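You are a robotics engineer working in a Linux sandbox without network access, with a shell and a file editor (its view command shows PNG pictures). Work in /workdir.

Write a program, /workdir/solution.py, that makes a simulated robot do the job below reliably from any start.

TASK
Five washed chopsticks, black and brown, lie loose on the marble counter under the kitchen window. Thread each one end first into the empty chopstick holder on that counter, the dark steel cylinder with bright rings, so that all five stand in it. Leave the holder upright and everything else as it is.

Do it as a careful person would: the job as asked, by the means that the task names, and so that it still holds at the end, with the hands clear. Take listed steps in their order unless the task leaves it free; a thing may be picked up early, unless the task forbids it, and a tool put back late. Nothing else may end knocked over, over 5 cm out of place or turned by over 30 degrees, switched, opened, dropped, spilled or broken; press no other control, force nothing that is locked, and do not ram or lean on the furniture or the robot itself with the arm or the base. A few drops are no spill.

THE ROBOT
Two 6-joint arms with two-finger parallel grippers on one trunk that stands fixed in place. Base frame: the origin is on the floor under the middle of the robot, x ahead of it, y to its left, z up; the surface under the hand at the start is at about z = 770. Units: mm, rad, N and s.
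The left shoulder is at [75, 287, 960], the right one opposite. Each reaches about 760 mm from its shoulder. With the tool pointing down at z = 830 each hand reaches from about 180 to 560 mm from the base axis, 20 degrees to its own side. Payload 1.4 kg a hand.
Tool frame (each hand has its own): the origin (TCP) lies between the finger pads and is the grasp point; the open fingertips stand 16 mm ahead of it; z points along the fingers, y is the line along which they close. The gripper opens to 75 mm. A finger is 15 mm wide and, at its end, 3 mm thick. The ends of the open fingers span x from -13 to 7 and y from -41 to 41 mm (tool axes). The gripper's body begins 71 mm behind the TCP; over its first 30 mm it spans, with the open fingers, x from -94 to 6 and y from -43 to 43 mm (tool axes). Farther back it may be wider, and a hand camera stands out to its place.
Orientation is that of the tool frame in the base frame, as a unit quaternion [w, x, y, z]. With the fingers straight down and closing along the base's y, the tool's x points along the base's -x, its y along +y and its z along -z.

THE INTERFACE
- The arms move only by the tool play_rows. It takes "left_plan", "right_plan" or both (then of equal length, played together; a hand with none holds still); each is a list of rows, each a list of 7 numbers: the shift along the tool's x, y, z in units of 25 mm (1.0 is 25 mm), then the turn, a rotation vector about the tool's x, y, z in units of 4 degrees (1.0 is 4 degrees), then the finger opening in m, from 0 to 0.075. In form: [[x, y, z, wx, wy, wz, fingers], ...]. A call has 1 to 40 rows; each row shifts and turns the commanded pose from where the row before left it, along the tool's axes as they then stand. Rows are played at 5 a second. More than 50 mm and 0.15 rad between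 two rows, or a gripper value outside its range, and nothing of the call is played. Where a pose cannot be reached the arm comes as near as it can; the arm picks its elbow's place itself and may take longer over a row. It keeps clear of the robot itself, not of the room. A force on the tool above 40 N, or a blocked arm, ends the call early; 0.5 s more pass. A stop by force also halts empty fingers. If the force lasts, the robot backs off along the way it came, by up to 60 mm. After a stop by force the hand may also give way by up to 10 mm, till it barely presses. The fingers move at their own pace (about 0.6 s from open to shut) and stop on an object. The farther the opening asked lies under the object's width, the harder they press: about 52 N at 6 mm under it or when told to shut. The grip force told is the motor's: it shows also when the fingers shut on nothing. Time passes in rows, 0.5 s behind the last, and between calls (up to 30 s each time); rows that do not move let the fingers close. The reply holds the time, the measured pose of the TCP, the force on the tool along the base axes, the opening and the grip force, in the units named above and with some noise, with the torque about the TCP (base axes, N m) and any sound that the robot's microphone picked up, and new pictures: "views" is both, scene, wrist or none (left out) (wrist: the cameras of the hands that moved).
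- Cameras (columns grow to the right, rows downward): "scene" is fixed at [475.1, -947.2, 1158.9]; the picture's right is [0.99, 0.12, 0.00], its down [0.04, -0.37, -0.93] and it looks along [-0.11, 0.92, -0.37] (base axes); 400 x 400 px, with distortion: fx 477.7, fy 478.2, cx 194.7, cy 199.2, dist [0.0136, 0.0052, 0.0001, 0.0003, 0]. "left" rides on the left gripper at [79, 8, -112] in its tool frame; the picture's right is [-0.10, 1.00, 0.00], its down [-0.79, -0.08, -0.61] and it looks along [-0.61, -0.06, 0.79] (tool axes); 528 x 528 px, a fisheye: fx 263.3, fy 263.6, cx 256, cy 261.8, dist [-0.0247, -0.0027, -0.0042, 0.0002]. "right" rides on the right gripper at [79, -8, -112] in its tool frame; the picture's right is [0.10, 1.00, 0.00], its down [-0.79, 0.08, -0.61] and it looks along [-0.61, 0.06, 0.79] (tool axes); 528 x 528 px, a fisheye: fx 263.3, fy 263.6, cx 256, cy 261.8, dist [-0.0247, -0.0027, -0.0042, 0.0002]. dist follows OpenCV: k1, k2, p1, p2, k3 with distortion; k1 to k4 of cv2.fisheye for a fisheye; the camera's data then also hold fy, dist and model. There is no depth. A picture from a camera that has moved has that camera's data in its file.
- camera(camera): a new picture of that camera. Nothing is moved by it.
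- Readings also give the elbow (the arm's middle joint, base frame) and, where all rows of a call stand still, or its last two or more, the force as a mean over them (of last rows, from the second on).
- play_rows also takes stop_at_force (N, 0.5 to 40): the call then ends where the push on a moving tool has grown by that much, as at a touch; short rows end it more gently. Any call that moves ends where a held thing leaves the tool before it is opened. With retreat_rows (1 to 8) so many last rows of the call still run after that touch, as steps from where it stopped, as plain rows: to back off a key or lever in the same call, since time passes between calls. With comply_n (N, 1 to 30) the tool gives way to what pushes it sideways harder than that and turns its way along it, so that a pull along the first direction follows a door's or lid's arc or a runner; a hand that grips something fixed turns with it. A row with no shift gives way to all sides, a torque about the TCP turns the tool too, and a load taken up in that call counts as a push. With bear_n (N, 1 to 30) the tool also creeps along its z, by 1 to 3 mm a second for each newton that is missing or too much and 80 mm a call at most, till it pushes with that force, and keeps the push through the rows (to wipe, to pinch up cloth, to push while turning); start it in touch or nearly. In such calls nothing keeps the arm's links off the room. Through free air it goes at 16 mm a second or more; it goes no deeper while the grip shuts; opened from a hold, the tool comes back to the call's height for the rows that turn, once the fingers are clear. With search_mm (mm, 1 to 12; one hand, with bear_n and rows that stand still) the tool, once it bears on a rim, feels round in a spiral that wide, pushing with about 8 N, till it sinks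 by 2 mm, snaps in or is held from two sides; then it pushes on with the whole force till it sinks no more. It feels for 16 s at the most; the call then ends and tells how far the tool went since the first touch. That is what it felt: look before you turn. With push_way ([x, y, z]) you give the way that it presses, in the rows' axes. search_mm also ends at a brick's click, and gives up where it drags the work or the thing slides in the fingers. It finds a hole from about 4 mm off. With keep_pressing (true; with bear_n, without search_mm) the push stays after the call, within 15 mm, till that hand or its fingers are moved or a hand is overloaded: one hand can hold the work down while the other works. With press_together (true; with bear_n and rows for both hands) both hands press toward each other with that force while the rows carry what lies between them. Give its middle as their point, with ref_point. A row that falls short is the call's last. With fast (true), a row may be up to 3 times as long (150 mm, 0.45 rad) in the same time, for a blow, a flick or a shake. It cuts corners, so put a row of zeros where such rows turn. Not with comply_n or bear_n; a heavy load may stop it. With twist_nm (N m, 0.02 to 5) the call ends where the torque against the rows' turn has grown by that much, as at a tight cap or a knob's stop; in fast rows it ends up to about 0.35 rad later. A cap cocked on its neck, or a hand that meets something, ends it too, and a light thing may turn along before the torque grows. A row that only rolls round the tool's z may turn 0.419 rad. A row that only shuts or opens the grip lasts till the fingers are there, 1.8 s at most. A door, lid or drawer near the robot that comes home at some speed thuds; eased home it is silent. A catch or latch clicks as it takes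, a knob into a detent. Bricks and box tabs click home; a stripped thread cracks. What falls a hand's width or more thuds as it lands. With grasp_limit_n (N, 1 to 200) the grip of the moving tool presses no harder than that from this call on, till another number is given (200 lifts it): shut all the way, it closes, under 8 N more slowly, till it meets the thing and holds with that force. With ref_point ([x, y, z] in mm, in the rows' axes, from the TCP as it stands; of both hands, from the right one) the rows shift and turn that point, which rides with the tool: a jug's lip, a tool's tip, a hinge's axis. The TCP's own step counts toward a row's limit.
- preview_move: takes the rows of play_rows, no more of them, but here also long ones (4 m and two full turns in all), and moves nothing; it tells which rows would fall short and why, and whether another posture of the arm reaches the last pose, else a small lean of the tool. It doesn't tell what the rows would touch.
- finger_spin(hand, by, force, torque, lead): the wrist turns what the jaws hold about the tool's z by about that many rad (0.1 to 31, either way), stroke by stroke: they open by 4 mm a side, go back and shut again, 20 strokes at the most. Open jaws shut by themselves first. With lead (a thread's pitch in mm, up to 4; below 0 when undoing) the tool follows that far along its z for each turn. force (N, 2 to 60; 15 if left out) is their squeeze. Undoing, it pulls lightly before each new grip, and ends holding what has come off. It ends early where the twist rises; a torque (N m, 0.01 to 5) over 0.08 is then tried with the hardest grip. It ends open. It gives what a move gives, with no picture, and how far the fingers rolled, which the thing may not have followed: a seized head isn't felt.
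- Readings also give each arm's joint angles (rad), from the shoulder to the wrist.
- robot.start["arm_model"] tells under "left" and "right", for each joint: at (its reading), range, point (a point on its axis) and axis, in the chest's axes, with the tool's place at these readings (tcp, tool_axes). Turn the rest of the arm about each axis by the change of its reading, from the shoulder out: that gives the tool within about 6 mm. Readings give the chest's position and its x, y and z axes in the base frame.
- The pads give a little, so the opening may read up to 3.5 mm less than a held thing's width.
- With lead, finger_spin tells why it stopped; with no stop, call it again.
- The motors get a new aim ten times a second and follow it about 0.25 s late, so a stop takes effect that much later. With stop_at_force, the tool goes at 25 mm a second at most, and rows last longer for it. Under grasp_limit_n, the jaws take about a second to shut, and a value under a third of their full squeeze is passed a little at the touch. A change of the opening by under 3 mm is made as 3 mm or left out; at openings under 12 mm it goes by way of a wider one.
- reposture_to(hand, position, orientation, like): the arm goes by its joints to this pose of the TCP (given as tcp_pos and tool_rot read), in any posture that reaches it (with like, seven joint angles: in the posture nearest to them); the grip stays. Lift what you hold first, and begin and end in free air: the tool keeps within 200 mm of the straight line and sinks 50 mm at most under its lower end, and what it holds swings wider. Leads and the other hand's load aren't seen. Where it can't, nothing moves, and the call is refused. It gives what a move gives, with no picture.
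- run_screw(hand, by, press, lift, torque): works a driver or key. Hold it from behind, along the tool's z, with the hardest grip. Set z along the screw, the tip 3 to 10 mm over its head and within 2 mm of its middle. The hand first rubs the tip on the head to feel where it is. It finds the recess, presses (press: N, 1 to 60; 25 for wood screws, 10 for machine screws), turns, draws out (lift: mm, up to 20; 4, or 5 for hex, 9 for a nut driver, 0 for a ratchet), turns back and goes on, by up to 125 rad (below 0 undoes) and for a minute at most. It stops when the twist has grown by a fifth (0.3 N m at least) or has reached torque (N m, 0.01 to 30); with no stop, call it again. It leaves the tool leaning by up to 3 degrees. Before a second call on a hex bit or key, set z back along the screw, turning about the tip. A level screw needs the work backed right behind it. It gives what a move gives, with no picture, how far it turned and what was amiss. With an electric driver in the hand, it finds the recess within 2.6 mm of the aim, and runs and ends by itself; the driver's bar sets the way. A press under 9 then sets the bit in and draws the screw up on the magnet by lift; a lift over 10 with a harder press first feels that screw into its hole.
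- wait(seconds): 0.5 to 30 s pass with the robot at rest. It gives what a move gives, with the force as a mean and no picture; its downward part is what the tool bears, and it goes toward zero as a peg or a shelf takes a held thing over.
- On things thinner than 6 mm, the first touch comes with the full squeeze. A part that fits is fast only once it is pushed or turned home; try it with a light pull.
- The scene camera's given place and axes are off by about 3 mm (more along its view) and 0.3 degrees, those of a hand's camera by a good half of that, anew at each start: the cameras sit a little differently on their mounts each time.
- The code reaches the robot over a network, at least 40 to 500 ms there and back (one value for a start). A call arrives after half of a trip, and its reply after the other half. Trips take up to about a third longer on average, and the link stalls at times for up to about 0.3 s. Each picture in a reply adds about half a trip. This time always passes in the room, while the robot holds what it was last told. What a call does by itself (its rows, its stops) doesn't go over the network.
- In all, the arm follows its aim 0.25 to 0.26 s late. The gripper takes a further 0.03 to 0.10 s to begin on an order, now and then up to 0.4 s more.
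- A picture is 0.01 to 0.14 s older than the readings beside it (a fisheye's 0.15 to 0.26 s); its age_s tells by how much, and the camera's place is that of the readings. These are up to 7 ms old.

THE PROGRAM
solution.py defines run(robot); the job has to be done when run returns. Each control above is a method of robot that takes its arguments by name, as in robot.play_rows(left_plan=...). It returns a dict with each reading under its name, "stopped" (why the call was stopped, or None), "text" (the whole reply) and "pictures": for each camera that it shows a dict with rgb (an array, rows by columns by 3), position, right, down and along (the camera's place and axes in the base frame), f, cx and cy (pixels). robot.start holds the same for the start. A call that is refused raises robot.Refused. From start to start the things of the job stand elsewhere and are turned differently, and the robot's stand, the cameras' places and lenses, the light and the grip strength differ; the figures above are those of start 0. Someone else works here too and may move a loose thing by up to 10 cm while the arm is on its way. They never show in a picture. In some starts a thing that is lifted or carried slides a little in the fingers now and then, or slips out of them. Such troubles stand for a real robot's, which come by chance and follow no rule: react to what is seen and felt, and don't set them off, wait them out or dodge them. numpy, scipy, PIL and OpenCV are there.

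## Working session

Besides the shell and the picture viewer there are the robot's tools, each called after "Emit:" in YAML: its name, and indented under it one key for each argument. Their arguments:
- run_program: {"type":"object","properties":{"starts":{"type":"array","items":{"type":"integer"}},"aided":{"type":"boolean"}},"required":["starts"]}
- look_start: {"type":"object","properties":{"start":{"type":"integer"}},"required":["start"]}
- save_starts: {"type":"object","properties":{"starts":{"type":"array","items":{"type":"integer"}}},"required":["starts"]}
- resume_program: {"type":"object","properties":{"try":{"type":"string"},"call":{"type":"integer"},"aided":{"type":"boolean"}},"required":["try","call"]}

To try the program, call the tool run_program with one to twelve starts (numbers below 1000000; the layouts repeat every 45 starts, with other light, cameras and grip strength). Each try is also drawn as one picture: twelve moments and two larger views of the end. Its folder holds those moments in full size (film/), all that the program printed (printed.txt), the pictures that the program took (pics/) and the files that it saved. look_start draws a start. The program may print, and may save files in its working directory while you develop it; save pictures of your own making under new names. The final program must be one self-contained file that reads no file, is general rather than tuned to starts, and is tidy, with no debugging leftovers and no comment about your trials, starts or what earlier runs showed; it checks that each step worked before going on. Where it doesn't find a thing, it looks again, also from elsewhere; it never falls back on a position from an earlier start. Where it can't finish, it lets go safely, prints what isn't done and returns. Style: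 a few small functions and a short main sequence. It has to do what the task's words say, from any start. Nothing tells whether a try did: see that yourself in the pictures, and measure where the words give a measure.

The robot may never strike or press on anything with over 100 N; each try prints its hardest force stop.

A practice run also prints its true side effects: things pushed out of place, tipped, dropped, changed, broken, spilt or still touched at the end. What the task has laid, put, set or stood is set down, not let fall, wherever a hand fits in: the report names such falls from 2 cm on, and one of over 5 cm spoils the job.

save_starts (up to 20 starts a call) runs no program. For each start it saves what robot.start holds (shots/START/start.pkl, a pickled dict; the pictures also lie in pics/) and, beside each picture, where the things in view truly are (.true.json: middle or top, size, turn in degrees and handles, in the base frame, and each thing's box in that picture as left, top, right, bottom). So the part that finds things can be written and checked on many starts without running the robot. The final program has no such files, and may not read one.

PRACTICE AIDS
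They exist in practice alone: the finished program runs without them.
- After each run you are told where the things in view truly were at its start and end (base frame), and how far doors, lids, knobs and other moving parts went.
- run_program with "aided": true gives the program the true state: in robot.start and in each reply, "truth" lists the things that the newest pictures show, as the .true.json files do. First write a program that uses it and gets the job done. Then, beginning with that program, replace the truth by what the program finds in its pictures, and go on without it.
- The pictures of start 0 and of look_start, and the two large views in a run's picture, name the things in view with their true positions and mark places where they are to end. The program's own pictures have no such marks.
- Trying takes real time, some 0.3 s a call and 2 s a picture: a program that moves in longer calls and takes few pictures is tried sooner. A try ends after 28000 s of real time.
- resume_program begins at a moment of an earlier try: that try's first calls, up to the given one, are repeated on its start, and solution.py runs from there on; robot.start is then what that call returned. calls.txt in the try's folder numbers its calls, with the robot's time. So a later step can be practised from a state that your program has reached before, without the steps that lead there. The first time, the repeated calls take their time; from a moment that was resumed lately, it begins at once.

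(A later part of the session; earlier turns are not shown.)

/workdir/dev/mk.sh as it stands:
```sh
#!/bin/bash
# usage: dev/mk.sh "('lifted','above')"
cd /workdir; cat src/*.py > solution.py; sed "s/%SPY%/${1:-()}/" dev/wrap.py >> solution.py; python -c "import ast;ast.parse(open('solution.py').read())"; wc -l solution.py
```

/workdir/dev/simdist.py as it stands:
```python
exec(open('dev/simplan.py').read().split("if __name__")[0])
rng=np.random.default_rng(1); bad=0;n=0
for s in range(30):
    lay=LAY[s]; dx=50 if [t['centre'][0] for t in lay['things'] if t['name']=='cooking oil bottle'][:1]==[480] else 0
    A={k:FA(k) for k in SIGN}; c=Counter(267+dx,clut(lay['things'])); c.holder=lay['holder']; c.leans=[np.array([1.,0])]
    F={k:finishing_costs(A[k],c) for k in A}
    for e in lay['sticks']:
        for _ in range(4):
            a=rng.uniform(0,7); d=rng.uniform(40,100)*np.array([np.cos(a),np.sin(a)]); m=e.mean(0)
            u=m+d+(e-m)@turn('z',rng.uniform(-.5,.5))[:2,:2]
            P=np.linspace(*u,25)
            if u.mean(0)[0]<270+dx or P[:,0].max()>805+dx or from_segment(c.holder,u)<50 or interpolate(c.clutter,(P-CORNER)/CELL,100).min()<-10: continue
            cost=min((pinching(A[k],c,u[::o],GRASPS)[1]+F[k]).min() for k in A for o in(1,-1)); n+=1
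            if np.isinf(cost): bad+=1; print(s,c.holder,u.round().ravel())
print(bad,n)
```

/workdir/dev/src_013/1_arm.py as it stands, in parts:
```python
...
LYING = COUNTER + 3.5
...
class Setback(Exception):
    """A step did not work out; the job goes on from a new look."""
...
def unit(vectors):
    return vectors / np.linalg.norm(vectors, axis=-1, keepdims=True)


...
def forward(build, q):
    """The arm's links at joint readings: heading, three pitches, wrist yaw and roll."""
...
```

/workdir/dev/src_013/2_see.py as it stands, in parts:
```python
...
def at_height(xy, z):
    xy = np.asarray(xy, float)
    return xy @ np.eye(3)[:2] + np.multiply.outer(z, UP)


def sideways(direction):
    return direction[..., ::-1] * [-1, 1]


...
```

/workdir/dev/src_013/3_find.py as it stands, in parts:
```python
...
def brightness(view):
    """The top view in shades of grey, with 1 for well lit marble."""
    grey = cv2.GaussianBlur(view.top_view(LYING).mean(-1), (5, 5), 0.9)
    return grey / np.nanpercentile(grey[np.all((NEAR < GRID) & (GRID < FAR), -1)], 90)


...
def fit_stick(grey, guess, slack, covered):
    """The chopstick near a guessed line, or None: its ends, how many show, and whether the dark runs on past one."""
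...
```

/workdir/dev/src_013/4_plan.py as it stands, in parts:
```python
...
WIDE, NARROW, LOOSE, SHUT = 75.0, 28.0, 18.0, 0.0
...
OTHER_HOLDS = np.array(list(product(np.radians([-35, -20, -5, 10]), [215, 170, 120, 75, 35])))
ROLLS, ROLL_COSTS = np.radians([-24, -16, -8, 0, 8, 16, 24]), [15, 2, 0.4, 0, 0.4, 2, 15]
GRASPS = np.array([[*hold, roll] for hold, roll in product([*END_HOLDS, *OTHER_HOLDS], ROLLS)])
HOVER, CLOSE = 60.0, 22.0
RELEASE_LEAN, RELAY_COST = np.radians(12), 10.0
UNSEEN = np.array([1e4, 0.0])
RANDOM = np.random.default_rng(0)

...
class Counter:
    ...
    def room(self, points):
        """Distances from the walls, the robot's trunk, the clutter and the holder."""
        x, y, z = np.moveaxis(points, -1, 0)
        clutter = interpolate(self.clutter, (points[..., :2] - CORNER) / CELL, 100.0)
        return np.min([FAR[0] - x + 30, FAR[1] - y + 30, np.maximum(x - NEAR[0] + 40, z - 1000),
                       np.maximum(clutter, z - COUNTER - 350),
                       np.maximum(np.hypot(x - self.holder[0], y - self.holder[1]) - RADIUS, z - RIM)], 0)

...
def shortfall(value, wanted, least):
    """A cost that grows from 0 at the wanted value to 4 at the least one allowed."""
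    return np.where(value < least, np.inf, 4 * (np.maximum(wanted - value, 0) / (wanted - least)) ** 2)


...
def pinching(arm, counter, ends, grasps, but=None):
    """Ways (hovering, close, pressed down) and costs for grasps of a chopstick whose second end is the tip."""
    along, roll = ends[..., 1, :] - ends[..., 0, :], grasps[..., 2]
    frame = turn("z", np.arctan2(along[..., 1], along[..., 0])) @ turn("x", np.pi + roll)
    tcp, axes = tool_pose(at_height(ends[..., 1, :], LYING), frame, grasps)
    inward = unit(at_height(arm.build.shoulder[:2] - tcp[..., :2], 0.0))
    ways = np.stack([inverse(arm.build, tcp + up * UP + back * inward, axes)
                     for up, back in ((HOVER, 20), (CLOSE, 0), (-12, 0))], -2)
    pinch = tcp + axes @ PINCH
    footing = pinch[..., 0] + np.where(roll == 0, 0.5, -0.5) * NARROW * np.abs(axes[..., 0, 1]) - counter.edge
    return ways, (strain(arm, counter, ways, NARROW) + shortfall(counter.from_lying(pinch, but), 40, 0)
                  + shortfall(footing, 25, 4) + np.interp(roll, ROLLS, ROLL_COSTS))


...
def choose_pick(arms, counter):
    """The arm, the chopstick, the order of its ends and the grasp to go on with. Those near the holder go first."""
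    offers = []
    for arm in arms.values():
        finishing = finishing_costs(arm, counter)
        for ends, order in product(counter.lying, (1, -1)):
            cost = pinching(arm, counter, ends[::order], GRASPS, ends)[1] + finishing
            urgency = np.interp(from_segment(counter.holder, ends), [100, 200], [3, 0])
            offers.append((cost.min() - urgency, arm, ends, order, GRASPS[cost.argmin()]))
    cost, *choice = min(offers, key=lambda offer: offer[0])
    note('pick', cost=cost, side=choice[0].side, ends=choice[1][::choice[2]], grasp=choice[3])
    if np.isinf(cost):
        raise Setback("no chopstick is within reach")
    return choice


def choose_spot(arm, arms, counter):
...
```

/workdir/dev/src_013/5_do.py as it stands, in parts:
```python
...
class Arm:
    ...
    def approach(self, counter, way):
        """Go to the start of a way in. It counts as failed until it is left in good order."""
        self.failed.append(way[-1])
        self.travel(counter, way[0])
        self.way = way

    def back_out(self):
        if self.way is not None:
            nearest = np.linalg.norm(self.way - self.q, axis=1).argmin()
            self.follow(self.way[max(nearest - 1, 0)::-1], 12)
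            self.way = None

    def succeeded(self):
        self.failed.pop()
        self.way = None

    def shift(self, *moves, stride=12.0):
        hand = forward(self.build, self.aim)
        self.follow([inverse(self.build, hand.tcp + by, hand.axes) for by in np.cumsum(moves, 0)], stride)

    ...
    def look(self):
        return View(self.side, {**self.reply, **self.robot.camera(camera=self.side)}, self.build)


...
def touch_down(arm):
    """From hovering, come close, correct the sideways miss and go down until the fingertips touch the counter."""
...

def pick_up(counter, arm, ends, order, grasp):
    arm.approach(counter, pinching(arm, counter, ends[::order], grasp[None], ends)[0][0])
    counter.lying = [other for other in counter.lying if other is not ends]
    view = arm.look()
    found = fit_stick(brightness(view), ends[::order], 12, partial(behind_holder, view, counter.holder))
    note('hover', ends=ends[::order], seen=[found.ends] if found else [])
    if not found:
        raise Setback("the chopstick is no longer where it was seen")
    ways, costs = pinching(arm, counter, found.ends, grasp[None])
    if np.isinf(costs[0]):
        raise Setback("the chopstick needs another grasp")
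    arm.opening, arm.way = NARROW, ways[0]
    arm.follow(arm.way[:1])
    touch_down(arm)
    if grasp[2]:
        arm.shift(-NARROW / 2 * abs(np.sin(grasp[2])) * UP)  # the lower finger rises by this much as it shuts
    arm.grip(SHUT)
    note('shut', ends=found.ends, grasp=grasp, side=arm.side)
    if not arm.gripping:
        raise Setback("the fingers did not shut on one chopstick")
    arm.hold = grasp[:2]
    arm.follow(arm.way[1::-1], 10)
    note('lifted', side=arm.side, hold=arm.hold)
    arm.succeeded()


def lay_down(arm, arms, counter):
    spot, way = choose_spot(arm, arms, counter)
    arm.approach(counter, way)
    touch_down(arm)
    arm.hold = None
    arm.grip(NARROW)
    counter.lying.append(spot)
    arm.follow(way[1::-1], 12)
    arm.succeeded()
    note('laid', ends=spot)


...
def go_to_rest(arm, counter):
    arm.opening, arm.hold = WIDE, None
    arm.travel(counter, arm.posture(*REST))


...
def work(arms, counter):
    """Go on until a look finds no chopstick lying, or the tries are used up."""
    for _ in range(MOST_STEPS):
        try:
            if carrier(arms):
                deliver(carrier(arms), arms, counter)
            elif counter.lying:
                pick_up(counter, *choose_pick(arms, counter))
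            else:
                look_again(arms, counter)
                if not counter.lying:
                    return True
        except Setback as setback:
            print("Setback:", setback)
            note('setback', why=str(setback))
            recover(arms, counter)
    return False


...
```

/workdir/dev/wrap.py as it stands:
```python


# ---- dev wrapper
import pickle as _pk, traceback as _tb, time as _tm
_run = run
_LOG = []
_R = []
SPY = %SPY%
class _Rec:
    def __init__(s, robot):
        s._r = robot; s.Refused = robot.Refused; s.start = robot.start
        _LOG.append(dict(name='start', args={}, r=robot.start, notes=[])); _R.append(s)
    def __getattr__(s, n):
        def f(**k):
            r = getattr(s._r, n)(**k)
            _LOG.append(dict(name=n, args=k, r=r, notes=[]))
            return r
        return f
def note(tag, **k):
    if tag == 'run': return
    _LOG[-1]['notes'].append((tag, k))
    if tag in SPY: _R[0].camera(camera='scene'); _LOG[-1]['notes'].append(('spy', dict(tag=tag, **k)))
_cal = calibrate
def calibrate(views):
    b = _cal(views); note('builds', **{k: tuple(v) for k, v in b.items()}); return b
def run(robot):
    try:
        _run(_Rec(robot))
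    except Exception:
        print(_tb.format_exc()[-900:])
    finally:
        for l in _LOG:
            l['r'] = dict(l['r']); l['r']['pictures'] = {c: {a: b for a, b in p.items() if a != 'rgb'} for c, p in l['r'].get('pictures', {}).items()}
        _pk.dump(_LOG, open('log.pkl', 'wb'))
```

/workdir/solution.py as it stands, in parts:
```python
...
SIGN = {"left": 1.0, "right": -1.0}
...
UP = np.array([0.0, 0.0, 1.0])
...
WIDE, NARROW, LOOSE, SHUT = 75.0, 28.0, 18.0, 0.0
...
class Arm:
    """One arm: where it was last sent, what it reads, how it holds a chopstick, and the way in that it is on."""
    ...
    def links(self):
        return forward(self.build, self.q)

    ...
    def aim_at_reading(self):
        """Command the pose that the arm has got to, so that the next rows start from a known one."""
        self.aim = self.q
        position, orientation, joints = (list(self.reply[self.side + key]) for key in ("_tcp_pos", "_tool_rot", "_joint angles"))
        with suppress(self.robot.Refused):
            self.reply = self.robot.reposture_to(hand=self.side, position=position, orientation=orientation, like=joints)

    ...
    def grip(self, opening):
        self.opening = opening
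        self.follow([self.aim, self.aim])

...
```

```bash
cd /workdir; python - <<'E'
p='src/4_plan.py'; s=open(p).read()
s=s.replace("ROLLS, ROLL_COSTS = np.radians([-24, -16, -8, 0, 8, 16, 24]), [15, 2, 0.4, 0, 0.4, 2, 15]","ROLLS = np.radians([-16, -8, 0, 8, 16])")
s=s.replace("np.interp(roll, ROLLS, ROLL_COSTS))","2 * (roll / ROLLS[-1]) ** 2)")
s=s.replace("HOVER, CLOSE = 60.0, 22.0\n","HOVER, CLOSE = 60.0, 22.0\nPULL = 95.0\nRAKING = np.array([[np.radians(-35), left_to_go, 0.0] for left_to_go in (PULL, 0.0)])\n")
s=s.replace('''    """The arm, the chopstick, the order of its ends and the grasp to go on with. Those near the holder go first."""''',
'''    """The arm, chopstick, order of its ends and grasp to go on with, or None. Those near the holder go first."""''')
s=s.replace('''    if np.isinf(cost):
        raise Setback("no chopstick is within reach")
    return choice
''','''    return choice if np.isfinite(cost) else None


def choose_stroke(arms, counter):
    """The arm, the chopstick, and the ways to both ends of a stroke that rakes it toward the robot."""
    offers = []
    for arm, ends, share in product(arms.values(), counter.lying, (0.5, 0.4, 0.6, 0.25, 0.75)):
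        across = sideways(unit(ends[1] - ends[0]))
        inward = across * np.sign(across @ (arm.build.shoulder[:2] - ends[0]))
        stroke = ends[0] + share * (ends[1] - ends[0]) + np.outer([-25, PULL - 25], inward)
        ways, costs = pinching(arm, counter, stroke, RAKING, ends)
        swept = np.linspace(*ends, 13) + np.outer([0.3, 0.6, 0.9], PULL * inward)[:, None]
        cost = costs.sum() + shortfall(counter.room(at_height(swept, LYING)).min(), 30, 0) + 4 * abs(share - 0.5)
        offers.append((cost, arm, ends, ways))
    cost, *choice = min(offers, key=lambda offer: offer[0])
    note('stroke', cost=cost, side=choice[0].side, ends=choice[1])
    if np.isinf(cost):
        raise Setback("no chopstick is within reach")
    return choice
''')
open(p,'w').write(s)
p='src/5_do.py'; s=open(p).read()
old=s[s.index("def pick_up("):s.index("    arm.opening, arm.way = NARROW, ways[0]")]
new='''def hover_over(arm, counter, way, ends):
    """Go to the start of a way down to a chopstick; returns its ends as seen from there."""
    arm.approach(counter, way)
    view = arm.look()
    found = fit_stick(brightness(view), ends, 12, partial(behind_holder, view, counter.holder))
    note('hover', ends=ends, seen=[found.ends] if found else [])
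    if not found:
        raise Setback("the chopstick is no longer where it was seen")
    return found.ends


def rake(counter, arm, ends, ways):
    """Set the fingertips down behind a chopstick that no grasp reaches, and draw it nearer."""
    arm.opening = NARROW
    hover_over(arm, counter, ways[0], ends)
    touch_down(arm)
    arm.way = ways[1]
    arm.shift(np.subtract(*forward(arm.build, ways[::-1, -1]).tcp), stride=8)
    arm.back_out()
    arm.succeeded()
    counter.lying = []
    go_to_rest(arm, counter)


def pick_up(counter, arm, ends, order, grasp):
    seen = hover_over(arm, counter, pinching(arm, counter, ends[::order], grasp[None], ends)[0][0], ends[::order])
    counter.lying = [other for other in counter.lying if other is not ends]
    ways, costs = pinching(arm, counter, seen, grasp[None])
    if np.isinf(costs[0]):  # where it really lies, it needs another grasp
        counter.lying.append(seen)
        note('regrasp')
        go_to_rest(arm, counter)
        return
'''
s=s.replace(old,new).replace("note('shut', ends=found.ends","note('shut', ends=seen")
s=s.replace('''def lay_down(arm''','''def fetch(arms, counter):
    pick = choose_pick(arms, counter)
    if pick:
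        pick_up(counter, *pick)
    else:
        rake(counter, *choose_stroke(arms, counter))


def lay_down(arm''')
s=s.replace("                pick_up(counter, *choose_pick(arms, counter))\n","                fetch(arms, counter)\n")
open(p,'w').write(s)
p='dev/simdist.py'; s=open(p).read()
s=s.replace("if np.isinf(cost): bad+=1; print(s,c.holder,u.round().ravel())","""if np.isinf(cost):
                c.lying=[u]
                try: a,_,w=choose_stroke(A,c); r='rake %s %.1f'%(a.side,NOTES[-1][1]['cost'])
                except Setback: r='NONE'; bad+=1
                c.lying=[]; print(s,c.holder,u.round().ravel(),r)""").replace("range(4)","range(12)")
open(p,'w').write(s)
E
python dev/simdist.py
```

```text
2 [721.  90.] [715. 187. 648. 418.] rake left 4.1
2 [721.  90.] [ 611.  -21.  669. -254.] rake right 0.0
2 [721.  90.] [ 664.  -56.  686. -295.] NONE
5 [740.  90.] [ 686.  -99.  660. -337.] rake right 1.3
5 [740.  90.] [ 639.  -36.  713. -265.] NONE
12 [702. -10.] [588. 349. 784. 210.] NONE
15 [740.  90.] [714. 240. 637.  12.] NONE
15 [740.  90.] [679. 310. 689.  70.] NONE
15 [740.  90.] [ 637.  -18.  728. -240.] NONE
15 [740.  90.] [ 649.  -63.  679. -301.] NONE
15 [740.  90.] [ 629.  -11.  668. -247.] rake right 1.6
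15 [740.  90.] [ 620.  -70.  674. -304.] rake right 0.0
15 [740.  90.] [ 646.  -54.  724. -281.] NONE
18 [721.  40.] [639.  29. 733. 249.] NONE
18 [721.  40.] [ 703.  -91.  661. -328.] NONE
21 [713.  40.] [ 639. -124.  689. -359.] rake right 0.2
22 [ 640. -101.] [681. 314. 621.  81.] rake left 0.5
22 [ 640. -101.] [684. 295. 694.  55.] NONE
22 [ 640. -101.] [685. 182. 606. -45.] NONE
22 [ 640. -101.] [705. 253. 655.  18.] NONE
26 [752.  40.] [639. -15. 723. 210.] NONE
26 [752.  40.] [663.  74. 666. 314.] rake left 1.2
26 [752.  40.] [630.  40. 725. 260.] NONE
26 [752.  40.] [ 672.  -88.  719. -323.] NONE
26 [752.  40.] [ 744. -102.  683. -334.] NONE
26 [752.  40.] [ 736. -133.  663. -362.] NONE
26 [752.  40.] [ 663.  -55.  698. -292.] NONE
28 [658.  90.] [652. 405. 706. 171.] rake left 1.6
28 [658.  90.] [643. 466. 755. 253.] NONE
20 1657
```

```bash
cd /workdir; sed -i 's/np.radians(-35), left_to_go/np.radians(-45), left_to_go/; s/(0.5, 0.4, 0.6, 0.25, 0.75)/np.linspace(0.1, 0.9, 9)/; s/np.outer(\[-25, PULL - 25\], inward)/np.outer([-20, PULL - 20], inward)/' src/4_plan.py; python dev/simdist.py
```

```text
2 [721.  90.] [715. 187. 648. 418.] rake left 0.0
2 [721.  90.] [ 611.  -21.  669. -254.] rake right 0.0
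2 [721.  90.] [ 664.  -56.  686. -295.] rake right 0.0
5 [740.  90.] [ 686.  -99.  660. -337.] rake right 0.0
5 [740.  90.] [ 639.  -36.  713. -265.] rake right 0.0
12 [702. -10.] [588. 349. 784. 210.] NONE
15 [740.  90.] [714. 240. 637.  12.] rake left 2.3
15 [740.  90.] [679. 310. 689.  70.] rake left 0.4
15 [740.  90.] [ 637.  -18.  728. -240.] rake right 0.0
15 [740.  90.] [ 649.  -63.  679. -301.] rake right 0.0
15 [740.  90.] [ 629.  -11.  668. -247.] rake right 0.0
15 [740.  90.] [ 620.  -70.  674. -304.] rake right 0.0
15 [740.  90.] [ 646.  -54.  724. -281.] rake right 0.0
18 [721.  40.] [639.  29. 733. 249.] rake left 0.7
18 [721.  40.] [ 703.  -91.  661. -328.] rake right 0.0
21 [713.  40.] [ 639. -124.  689. -359.] rake right 0.0
22 [ 640. -101.] [681. 314. 621.  81.] rake left 0.5
22 [ 640. -101.] [684. 295. 694.  55.] rake left 0.0
22 [ 640. -101.] [685. 182. 606. -45.] rake left 0.0
22 [ 640. -101.] [705. 253. 655.  18.] rake left 0.0
26 [752.  40.] [639. -15. 723. 210.] rake left 2.7
26 [752.  40.] [663.  74. 666. 314.] rake left 0.0
26 [752.  40.] [630.  40. 725. 260.] rake left 0.0
26 [752.  40.] [ 672.  -88.  719. -323.] rake right 0.0
26 [752.  40.] [ 744. -102.  683. -334.] rake right 0.8
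26 [752.  40.] [ 736. -133.  663. -362.] rake right 0.0
26 [752.  40.] [ 663.  -55.  698. -292.] rake right 0.0
28 [658.  90.] [652. 405. 706. 171.] rake left 0.1
28 [658.  90.] [643. 466. 755. 253.] rake left 0.1
1 1657
```

```bash
cd /workdir; for s in 71 60 73; do tail -3 runs/014_start$s/calls.txt | cut -c1-150; done; cat > dev/resume.py <<'E'


# ---- dev resume wrapper
_run2 = run
def run(robot):
    if 'left' not in robot.start.get('pictures', {}) or 'right' not in robot.start.get('pictures', {}):
        class _P:
            Refused = robot.Refused
            def __getattr__(s, n): return getattr(robot, n)
        p = _P(); r = robot.wait(seconds=0.5); p.start = r
        for side in SIGN:
            a = Arm(p, side); a.aim_at_reading(); a.shift(60 * UP) if a.links.tcp[2] < 900 else a.grip(WIDE); p.start = a.reply
        r = robot.wait(seconds=0.5)
        p.start = {**r, 'pictures': {c: robot.camera(camera=c)['pictures'][c] for c in SIGN}}
        return _run2(p)
    _run2(robot)
E
dev/mk.sh "('setback',)"; cat dev/resume.py >> solution.py
```

```text
219 378.7 s play_rows
220 381.1 s play_rows
221 385.9 s play_rows
255 445.6 s camera
256 445.8 s camera
257 445.9 s camera
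346 586.2 s play_rows
347 588.0 s play_rows
348 590.6 s play_rows
1055 solution.py
```

Emit:
resume_program:
  try: "014_start60"
  call: 257

```text
start 60: the program crashed; ended at 450 s after 3 calls; force stops 0; side effects: none; picture: runs/015_start60/film.png
truly, at the start (base frame, mm): chopstick middle [374.0, 220.0, 773.0], turned -114.0 degrees; chopstick holder top [740.0, 90.0, 773.0], turned 0.0 degrees; chopstick middle [507.0, 227.0, 773.0], turned -101.0 degrees; chopstick middle [640.0, 181.0, 773.0], turned -100.0 degrees; chopstick middle [478.0, -192.0, 773.0], turned -163.0 degrees; chopstick middle [610.0, -170.0, 773.0], turned -90.0 degrees; cooking oil bottle middle [430.0, 550.0, 920.0], turned -59.0 degrees; chopstick holder middle [740.0, 90.0, 845.0], turned 0.0 degrees; plastic ladle middle [673.0, 487.0, 939.0], turned -1.0 degrees; bottle brush middle [655.0, 521.0, 931.0], turned -1.0 degrees
truly, at the end (base frame, mm): chopstick middle [374.0, 220.0, 773.0], turned -114.0 degrees; chopstick holder top [740.0, 90.0, 773.0], turned 0.0 degrees; chopstick middle [507.0, 227.0, 773.0], turned -101.0 degrees; chopstick middle [684.0, 173.0, 773.0], turned -101.0 degrees; chopstick middle [478.0, -192.0, 773.0], turned -163.0 degrees; chopstick middle [702.0, -178.0, 773.0], turned -92.0 degrees; chopstick holder middle [740.0, 90.0, 845.0], turned 0.0 degrees; plastic ladle middle [673.0, 487.0, 939.0], turned -1.0 degrees; utensil pot middle [685.0, 520.0, 870.0], turned 0.0 degrees; bottle brush middle [655.0, 521.0, 931.0], turned -1.0 degrees; cooking oil bottle middle [430.0, 550.0, 920.0], turned -59.0 degrees; dough slab middle [400.0, -480.0, 781.0], turned 0.0 degrees; noodle machine gap dial middle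 [580.0, -541.0, 875.0], turned to 0.0 degrees (shut 0.0, open 120.0)
truly, parts that move: noodle machine gap dial turns from 0 (shut) to 120 (open) degrees: 0 at the start, 0 to 0 on the way, 0 at the end; noodle machine roller turns from 0 (shut) to 360 (open) degrees: 0 at the start, 0 to 0 on the way, 0 at the end; noodle machine crank turns from 0 (shut) to 360 (open) degrees: 0 at the start, 0 to 0 on the way, 0 at the end; pan drawer slides from 0 (shut) to 499 (open) mm: 0 at the start, 0 to 0 on the way, 0 at the end
Traceback (most recent call last):
  File "solution.py", line 1067, in run
    a = Arm(p, side); a.aim_at_reading(); a.shift(60 * UP) if a.links.tcp[2] < 900 else a.grip(WIDE); p.start = a.reply
                                          ~~~~~~~^^^^^^^^^
  File "solution.py", line 749, in shift
    self.follow([inverse(self.build, hand.tcp + by, hand.axes) for by in np.cumsum(moves, 0)], stride)
    ~~~~~~~~~~~^^^^^^^^^^^^^^^^^^^^^^^^^^^^^^^^^^^^^^^^^^^^^^^^^^^^^^^^^^^^^^^^^^^^^^^^^^^^^^^^^^^^^^^
  File "solution.py", line 718, in follow
    note('aim', side=self.side, q=self.aim)
    ~~~~^^^^^^^^^^^^^^^^^^^^^^^^^^^^^^^^^^^
  File "solution.py", line 1042, in note
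    _LOG[-1]['notes'].append((tag, k))
    ~~~~^^^^
IndexError: list index out of range
```

Emit:
resume_program:
  try: "014_start71"
  call: 221

```text
start 71: the program crashed; ended at 390 s after 3 calls; force stops 1, the hardest at 40 N; side effects: none; picture: runs/016_start71/film.png
truly, at the start (base frame, mm): chopstick middle [431.0, 297.0, 773.0], turned -29.0 degrees; chopstick holder top [752.0, 40.0, 773.0], turned 0.0 degrees; chopstick middle [570.0, 237.0, 773.0], turned -98.0 degrees; chopstick middle [630.0, 166.0, 773.0], turned 80.0 degrees; chopstick middle [558.0, -301.0, 773.0], turned 90.0 degrees; chopstick middle [622.0, -220.0, 773.0], turned -90.0 degrees; cooking oil bottle middle [480.0, 500.0, 920.0], turned -59.0 degrees; food cover middle [420.0, 671.0, 1303.0], turned 180.0 degrees; bottle brush middle [705.0, 471.0, 931.0], turned -1.0 degrees
truly, at the end (base frame, mm): chopstick middle [431.0, 297.0, 773.0], turned -29.0 degrees; chopstick holder top [752.0, 40.0, 773.0], turned 0.0 degrees; chopstick middle [570.0, 237.0, 773.0], turned -98.0 degrees; chopstick middle [675.0, 156.0, 773.0], turned 81.0 degrees; chopstick middle [558.0, -301.0, 773.0], turned 90.0 degrees; chopstick middle [702.0, -227.0, 773.0], turned -91.0 degrees; cooking oil bottle middle [480.0, 500.0, 920.0], turned -59.0 degrees; bottle brush middle [705.0, 471.0, 931.0], turned -1.0 degrees; plastic ladle middle [723.0, 437.0, 939.0], turned -1.0 degrees; dough slab middle [450.0, -530.0, 781.0], turned 0.0 degrees; chopstick holder middle [752.0, 40.0, 845.0], turned 0.0 degrees; utensil pot middle [735.0, 470.0, 870.0], turned 0.0 degrees
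truly, parts that move: noodle machine gap dial turns from 0 (shut) to 120 (open) degrees: 0 at the start, 0 to 0 on the way, 0 at the end; noodle machine roller turns from 0 (shut) to 360 (open) degrees: 0 at the start, 0 to 0 on the way, 0 at the end; noodle machine crank turns from 0 (shut) to 360 (open) degrees: 0 at the start, 0 to 0 on the way, 0 at the end; pan drawer slides from 0 (shut) to 499 (open) mm: 0 at the start, 0 to 0 on the way, 0 at the end
Traceback (most recent call last):
  File "solution.py", line 1067, in run
    a = Arm(p, side); a.aim_at_reading(); a.shift(60 * UP) if a.links.tcp[2] < 900 else a.grip(WIDE); p.start = a.reply
                                                                                        ~~~~~~^^^^^^
  File "solution.py", line 765, in grip
    self.follow([self.aim, self.aim])
    ~~~~~~~~~~~^^^^^^^^^^^^^^^^^^^^^^
  File "solution.py", line 718, in follow
    note('aim', side=self.side, q=self.aim)
    ~~~~^^^^^^^^^^^^^^^^^^^^^^^^^^^^^^^^^^^
  File "solution.py", line 1042, in note
    _LOG[-1]['notes'].append((tag, k))
    ~~~~^^^^
IndexError: list index out of range
```

Emit:
resume_program:
  try: "014_start73"
  call: 348

```text
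start 73: the program crashed; ended at 594 s after 3 calls; force stops 0; side effects: none; picture: runs/017_start73/film.png
truly, at the start (base frame, mm): chopstick middle [367.0, 349.0, 773.0], turned -54.0 degrees; chopstick holder top [658.0, 90.0, 773.0], turned 0.0 degrees; chopstick middle [498.0, 327.0, 773.0], turned 108.0 degrees; chopstick middle [626.0, 304.0, 773.0], turned -87.0 degrees; chopstick middle [511.0, -216.0, 773.0], turned 93.0 degrees; chopstick middle [551.0, -158.0, 773.0], turned -96.0 degrees; cooking oil bottle middle [480.0, 550.0, 920.0], turned -59.0 degrees; chopstick holder middle [658.0, 90.0, 845.0], turned 0.0 degrees; bottle brush middle [705.0, 521.0, 931.0], turned -1.0 degrees; plastic ladle middle [723.0, 487.0, 939.0], turned -1.0 degrees; rice bowl middle [450.0, 222.0, 544.0], turned 0.0 degrees
truly, at the end (base frame, mm): chopstick middle [367.0, 349.0, 773.0], turned -54.0 degrees; chopstick holder top [658.0, 90.0, 773.0], turned 0.0 degrees; chopstick middle [498.0, 327.0, 773.0], turned 108.0 degrees; chopstick middle [712.0, 308.0, 773.0], turned -94.0 degrees; chopstick middle [511.0, -216.0, 773.0], turned 93.0 degrees; chopstick middle [648.0, -162.0, 773.0], turned -95.0 degrees; dough slab middle [450.0, -480.0, 781.0], turned 0.0 degrees; pork rib middle [770.0, -470.0, 795.0], turned 0.0 degrees; plate middle [770.0, -470.0, 784.0], turned 0.0 degrees; noodle machine gap dial middle [630.0, -541.0, 875.0], turned to 0.0 degrees (shut 0.0, open 120.0); chopstick holder middle [658.0, 90.0, 845.0], turned 0.0 degrees; cooking oil bottle middle [480.0, 550.0, 920.0], turned -59.0 degrees; plastic ladle middle [723.0, 487.0, 939.0], turned -1.0 degrees; bottle brush middle [705.0, 521.0, 931.0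], turned -1.0 degrees; noodle machine roller middle [629.0, -650.0, 885.0], turned to 0.0 degrees (shut 0.0, open 360.0); pan drawer middle [421.0, -587.0, 644.0], slid to 0.0 (shut 0.0, open 499.0)
truly, parts that move: noodle machine gap dial turns from 0 (shut) to 120 (open) degrees: 0 at the start, 0 to 0 on the way, 0 at the end; pan drawer slides from 0 (shut) to 499 (open) mm: 0 at the start, 0 to 0 on the way, 0 at the end; noodle machine roller turns from 0 (shut) to 360 (open) degrees: 0 at the start, 0 to 0 on the way, 0 at the end
Traceback (most recent call last):
  File "solution.py", line 1067, in run
    a = Arm(p, side); a.aim_at_reading(); a.shift(60 * UP) if a.links.tcp[2] < 900 else a.grip(WIDE); p.start = a.reply
                                                                                        ~~~~~~^^^^^^
  File "solution.py", line 765, in grip
    self.follow([self.aim, self.aim])
    ~~~~~~~~~~~^^^^^^^^^^^^^^^^^^^^^^
  File "solution.py", line 718, in follow
    note('aim', side=self.side, q=self.aim)
    ~~~~^^^^^^^^^^^^^^^^^^^^^^^^^^^^^^^^^^^
  File "solution.py", line 1042, in note
    _LOG[-1]['notes'].append((tag, k))
    ~~~~^^^^
IndexError: list index out of range
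```

```bash
cd /workdir; sed -i "s/    if tag == 'run': return/    if tag == 'run' or not _LOG: return/" dev/wrap.py; dev/mk.sh "('setback',)"; cat dev/resume.py >> solution.py
```

```text
1055 solution.py
```

Emit:
resume_program:
  try: "014_start60"
  call: 257

```text
start 60: the program ran to its end; ended at 942 s after 264 calls; force stops 0; side effects: none; picture: runs/018_start60/film.png
truly, at the start (base frame, mm): chopstick middle [374.0, 220.0, 773.0], turned -114.0 degrees; chopstick holder top [740.0, 90.0, 773.0], turned 0.0 degrees; chopstick middle [507.0, 227.0, 773.0], turned -101.0 degrees; chopstick middle [640.0, 181.0, 773.0], turned -100.0 degrees; chopstick middle [478.0, -192.0, 773.0], turned -163.0 degrees; chopstick middle [610.0, -170.0, 773.0], turned -90.0 degrees; cooking oil bottle middle [430.0, 550.0, 920.0], turned -59.0 degrees; chopstick holder middle [740.0, 90.0, 845.0], turned 0.0 degrees; plastic ladle middle [673.0, 487.0, 939.0], turned -1.0 degrees; bottle brush middle [655.0, 521.0, 931.0], turned -1.0 degrees
truly, at the end (base frame, mm): chopstick middle [727.0, 112.0, 885.0], turned -104.0 degrees; chopstick holder top [740.0, 90.0, 773.0], turned 0.0 degrees; chopstick middle [732.0, 71.0, 883.0], turned 78.0 degrees; chopstick middle [751.0, 70.0, 884.0], turned 83.0 degrees; chopstick middle [726.0, 75.0, 884.0], turned 78.0 degrees; chopstick middle [729.0, 103.0, 883.0], turned 139.0 degrees; plastic ladle middle [673.0, 487.0, 939.0], turned -1.0 degrees; bottle brush middle [655.0, 521.0, 931.0], turned -1.0 degrees; dough slab middle [400.0, -480.0, 781.0], turned 0.0 degrees; cooking oil bottle middle [430.0, 550.0, 920.0], turned -59.0 degrees; chopstick holder middle [740.0, 90.0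, 845.0], turned 0.0 degrees; noodle machine gap dial middle [580.0, -541.0, 875.0], turned to 0.0 degrees (shut 0.0, open 120.0); utensil pot middle [685.0, 520.0, 870.0], turned 0.0 degrees
truly, parts that move: noodle machine gap dial turns from 0 (shut) to 120 (open) degrees: 0 at the start, 0 to 0 on the way, 0 at the end; spring scale pan slides from -1 (shut) to 22 (open) mm: 0 at the start, 0 to 0 on the way, 0 at the end; first kitchen window slides from 0 (shut) to 535 (open) mm: 0 at the start, 0 to 0 on the way, 0 at the end; pan drawer slides from 0 (shut) to 499 (open) mm: 0 at the start, 0 to 0 on the way, 0 at the end; noodle machine crank turns from 0 (shut) to 360 (open) degrees: 0 at the start, 0 to 0 on the way, 0 at the end
Done: all chopsticks stand in the holder.
```

Emit:
resume_program:
  try: "014_start71"
  call: 221

```text
start 71: the program ran to its end; ended at 1545 s after 680 calls; force stops 0; side effects: none; picture: runs/019_start71/film.png
truly, at the start (base frame, mm): chopstick middle [431.0, 297.0, 773.0], turned -29.0 degrees; chopstick holder top [752.0, 40.0, 773.0], turned 0.0 degrees; chopstick middle [570.0, 237.0, 773.0], turned -98.0 degrees; chopstick middle [630.0, 166.0, 773.0], turned 80.0 degrees; chopstick middle [558.0, -301.0, 773.0], turned 90.0 degrees; chopstick middle [622.0, -220.0, 773.0], turned -90.0 degrees; cooking oil bottle middle [480.0, 500.0, 920.0], turned -59.0 degrees; food cover middle [420.0, 671.0, 1303.0], turned 180.0 degrees; bottle brush middle [705.0, 471.0, 931.0], turned -1.0 degrees
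truly, at the end (base frame, mm): chopstick middle [762.0, 61.0, 885.0], turned 53.0 degrees; chopstick holder top [752.0, 40.0, 773.0], turned 0.0 degrees; chopstick middle [735.0, 26.0, 884.0], turned -109.0 degrees; chopstick middle [761.0, 52.0, 885.0], turned 85.0 degrees; chopstick middle [722.0, 25.0, 892.0], turned -112.0 degrees; chopstick middle [702.0, -227.0, 773.0], turned -91.0 degrees; cooking oil bottle middle [480.0, 500.0, 920.0], turned -59.0 degrees; bottle brush middle [705.0, 471.0, 931.0], turned -1.0 degrees; plastic ladle middle [723.0, 437.0, 939.0], turned -1.0 degrees; dough slab middle [450.0, -530.0, 781.0], turned 0.0 degrees; chopstick holder middle [752.0, 40.0, 845.0], turned 0.0 degrees; utensil pot middle [735.0, 470.0, 870.0], turned 0.0 degrees
truly, parts that move: first kitchen window slides from 0 (shut) to 535 (open) mm: 0 at the start, 0 to 0 on the way, 0 at the end; noodle machine gap dial turns from 0 (shut) to 120 (open) degrees: 0 at the start, 0 to 0 on the way, 0 at the end; noodle machine roller turns from 0 (shut) to 360 (open) degrees: 0 at the start, 0 to 0 on the way, 0 at the end
Setback: the chopstick did not reach the holder's floor
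Setback: no chopstick is within reach
Setback: no chopstick is within reach
Setback: no chopstick is within reach
Setback: no chopstick is within reach
Setback: no chopstick is within reach
Setback: no chopstick is within reach
Setback: no chopstick is within reach
Setback: no chopstick is within reach
Setback: no chopstick is within reach
Setback: no chopstick is within reach
Setback: no chopstick is within reach
Setback: no chopstick is within reach
Setback: no chopstick is within reach
Setback: no chopstick is within reach
Setback: the chopstick is no longer where it was seen
Setback: no chopstick is within reach
Setback: no chopstick is within reach
Not done: 4 of 5 chopsticks are known to stand in the holder.
```

Emit:
resume_program:
  try: "014_start73"
  call: 348

```text
start 73: the program ran to its end; ended at 1084 s after 266 calls; force stops 0; side effects: none; picture: runs/020_start73/film.png
truly, at the start (base frame, mm): chopstick middle [367.0, 349.0, 773.0], turned -54.0 degrees; chopstick holder top [658.0, 90.0, 773.0], turned 0.0 degrees; chopstick middle [498.0, 327.0, 773.0], turned 108.0 degrees; chopstick middle [626.0, 304.0, 773.0], turned -87.0 degrees; chopstick middle [511.0, -216.0, 773.0], turned 93.0 degrees; chopstick middle [551.0, -158.0, 773.0], turned -96.0 degrees; cooking oil bottle middle [480.0, 550.0, 920.0], turned -59.0 degrees; chopstick holder middle [658.0, 90.0, 845.0], turned 0.0 degrees; bottle brush middle [705.0, 521.0, 931.0], turned -1.0 degrees; plastic ladle middle [723.0, 487.0, 939.0], turned -1.0 degrees; rice bowl middle [450.0, 222.0, 544.0], turned 0.0 degrees
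truly, at the end (base frame, mm): chopstick middle [685.0, 88.0, 888.0], turned 9.0 degrees; chopstick holder top [658.0, 90.0, 773.0], turned 0.0 degrees; chopstick middle [674.0, 82.0, 884.0], turned 157.0 degrees; chopstick middle [669.0, 87.0, 892.0], turned -75.0 degrees; chopstick middle [641.0, 110.0, 886.0], turned -98.0 degrees; chopstick middle [673.0, 75.0, 884.0], turned -23.0 degrees; chopstick holder middle [658.0, 90.0, 845.0], turned 0.0 degrees; cooking oil bottle middle [480.0, 550.0, 920.0], turned -59.0 degrees; dough slab middle [450.0, -480.0, 781.0], turned 0.0 degrees; plastic ladle middle [723.0, 487.0, 939.0], turned -1.0 degrees; bottle brush middle [705.0, 521.0, 931.0], turned -1.0 degrees; noodle machine gap dial middle [630.0, -541.0, 875.0], turned to 0.0 degrees (shut 0.0, open 120.0)
truly, parts that move: noodle machine gap dial turns from 0 (shut) to 120 (open) degrees: 0 at the start, 0 to 0 on the way, 0 at the end; noodle machine roller turns from 0 (shut) to 360 (open) degrees: 0 at the start, 0 to 0 on the way, 0 at the end; pan drawer slides from 0 (shut) to 499 (open) mm: 0 at the start, 0 to 0 on the way, 0 at the end; noodle machine crank turns from 0 (shut) to 360 (open) degrees: 0 at the start, 0 to 0 on the way, 0 at the end; spring scale pan slides from -1 (shut) to 22 (open) mm: 0 at the start, 0 to 0 on the way, 0 at the end; first kitchen window slides from 0 (shut) to 535 (open) mm: 0 at the start, 0 to 0 on the way, 0 at the end; plate cupboard door turns from 0 (shut) to 100 (open) degrees: 0 at the start, 0 to 0 on the way, 0 at the end
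Setback: the fingers did not shut on one chopstick
Done: all chopsticks stand in the holder.
```

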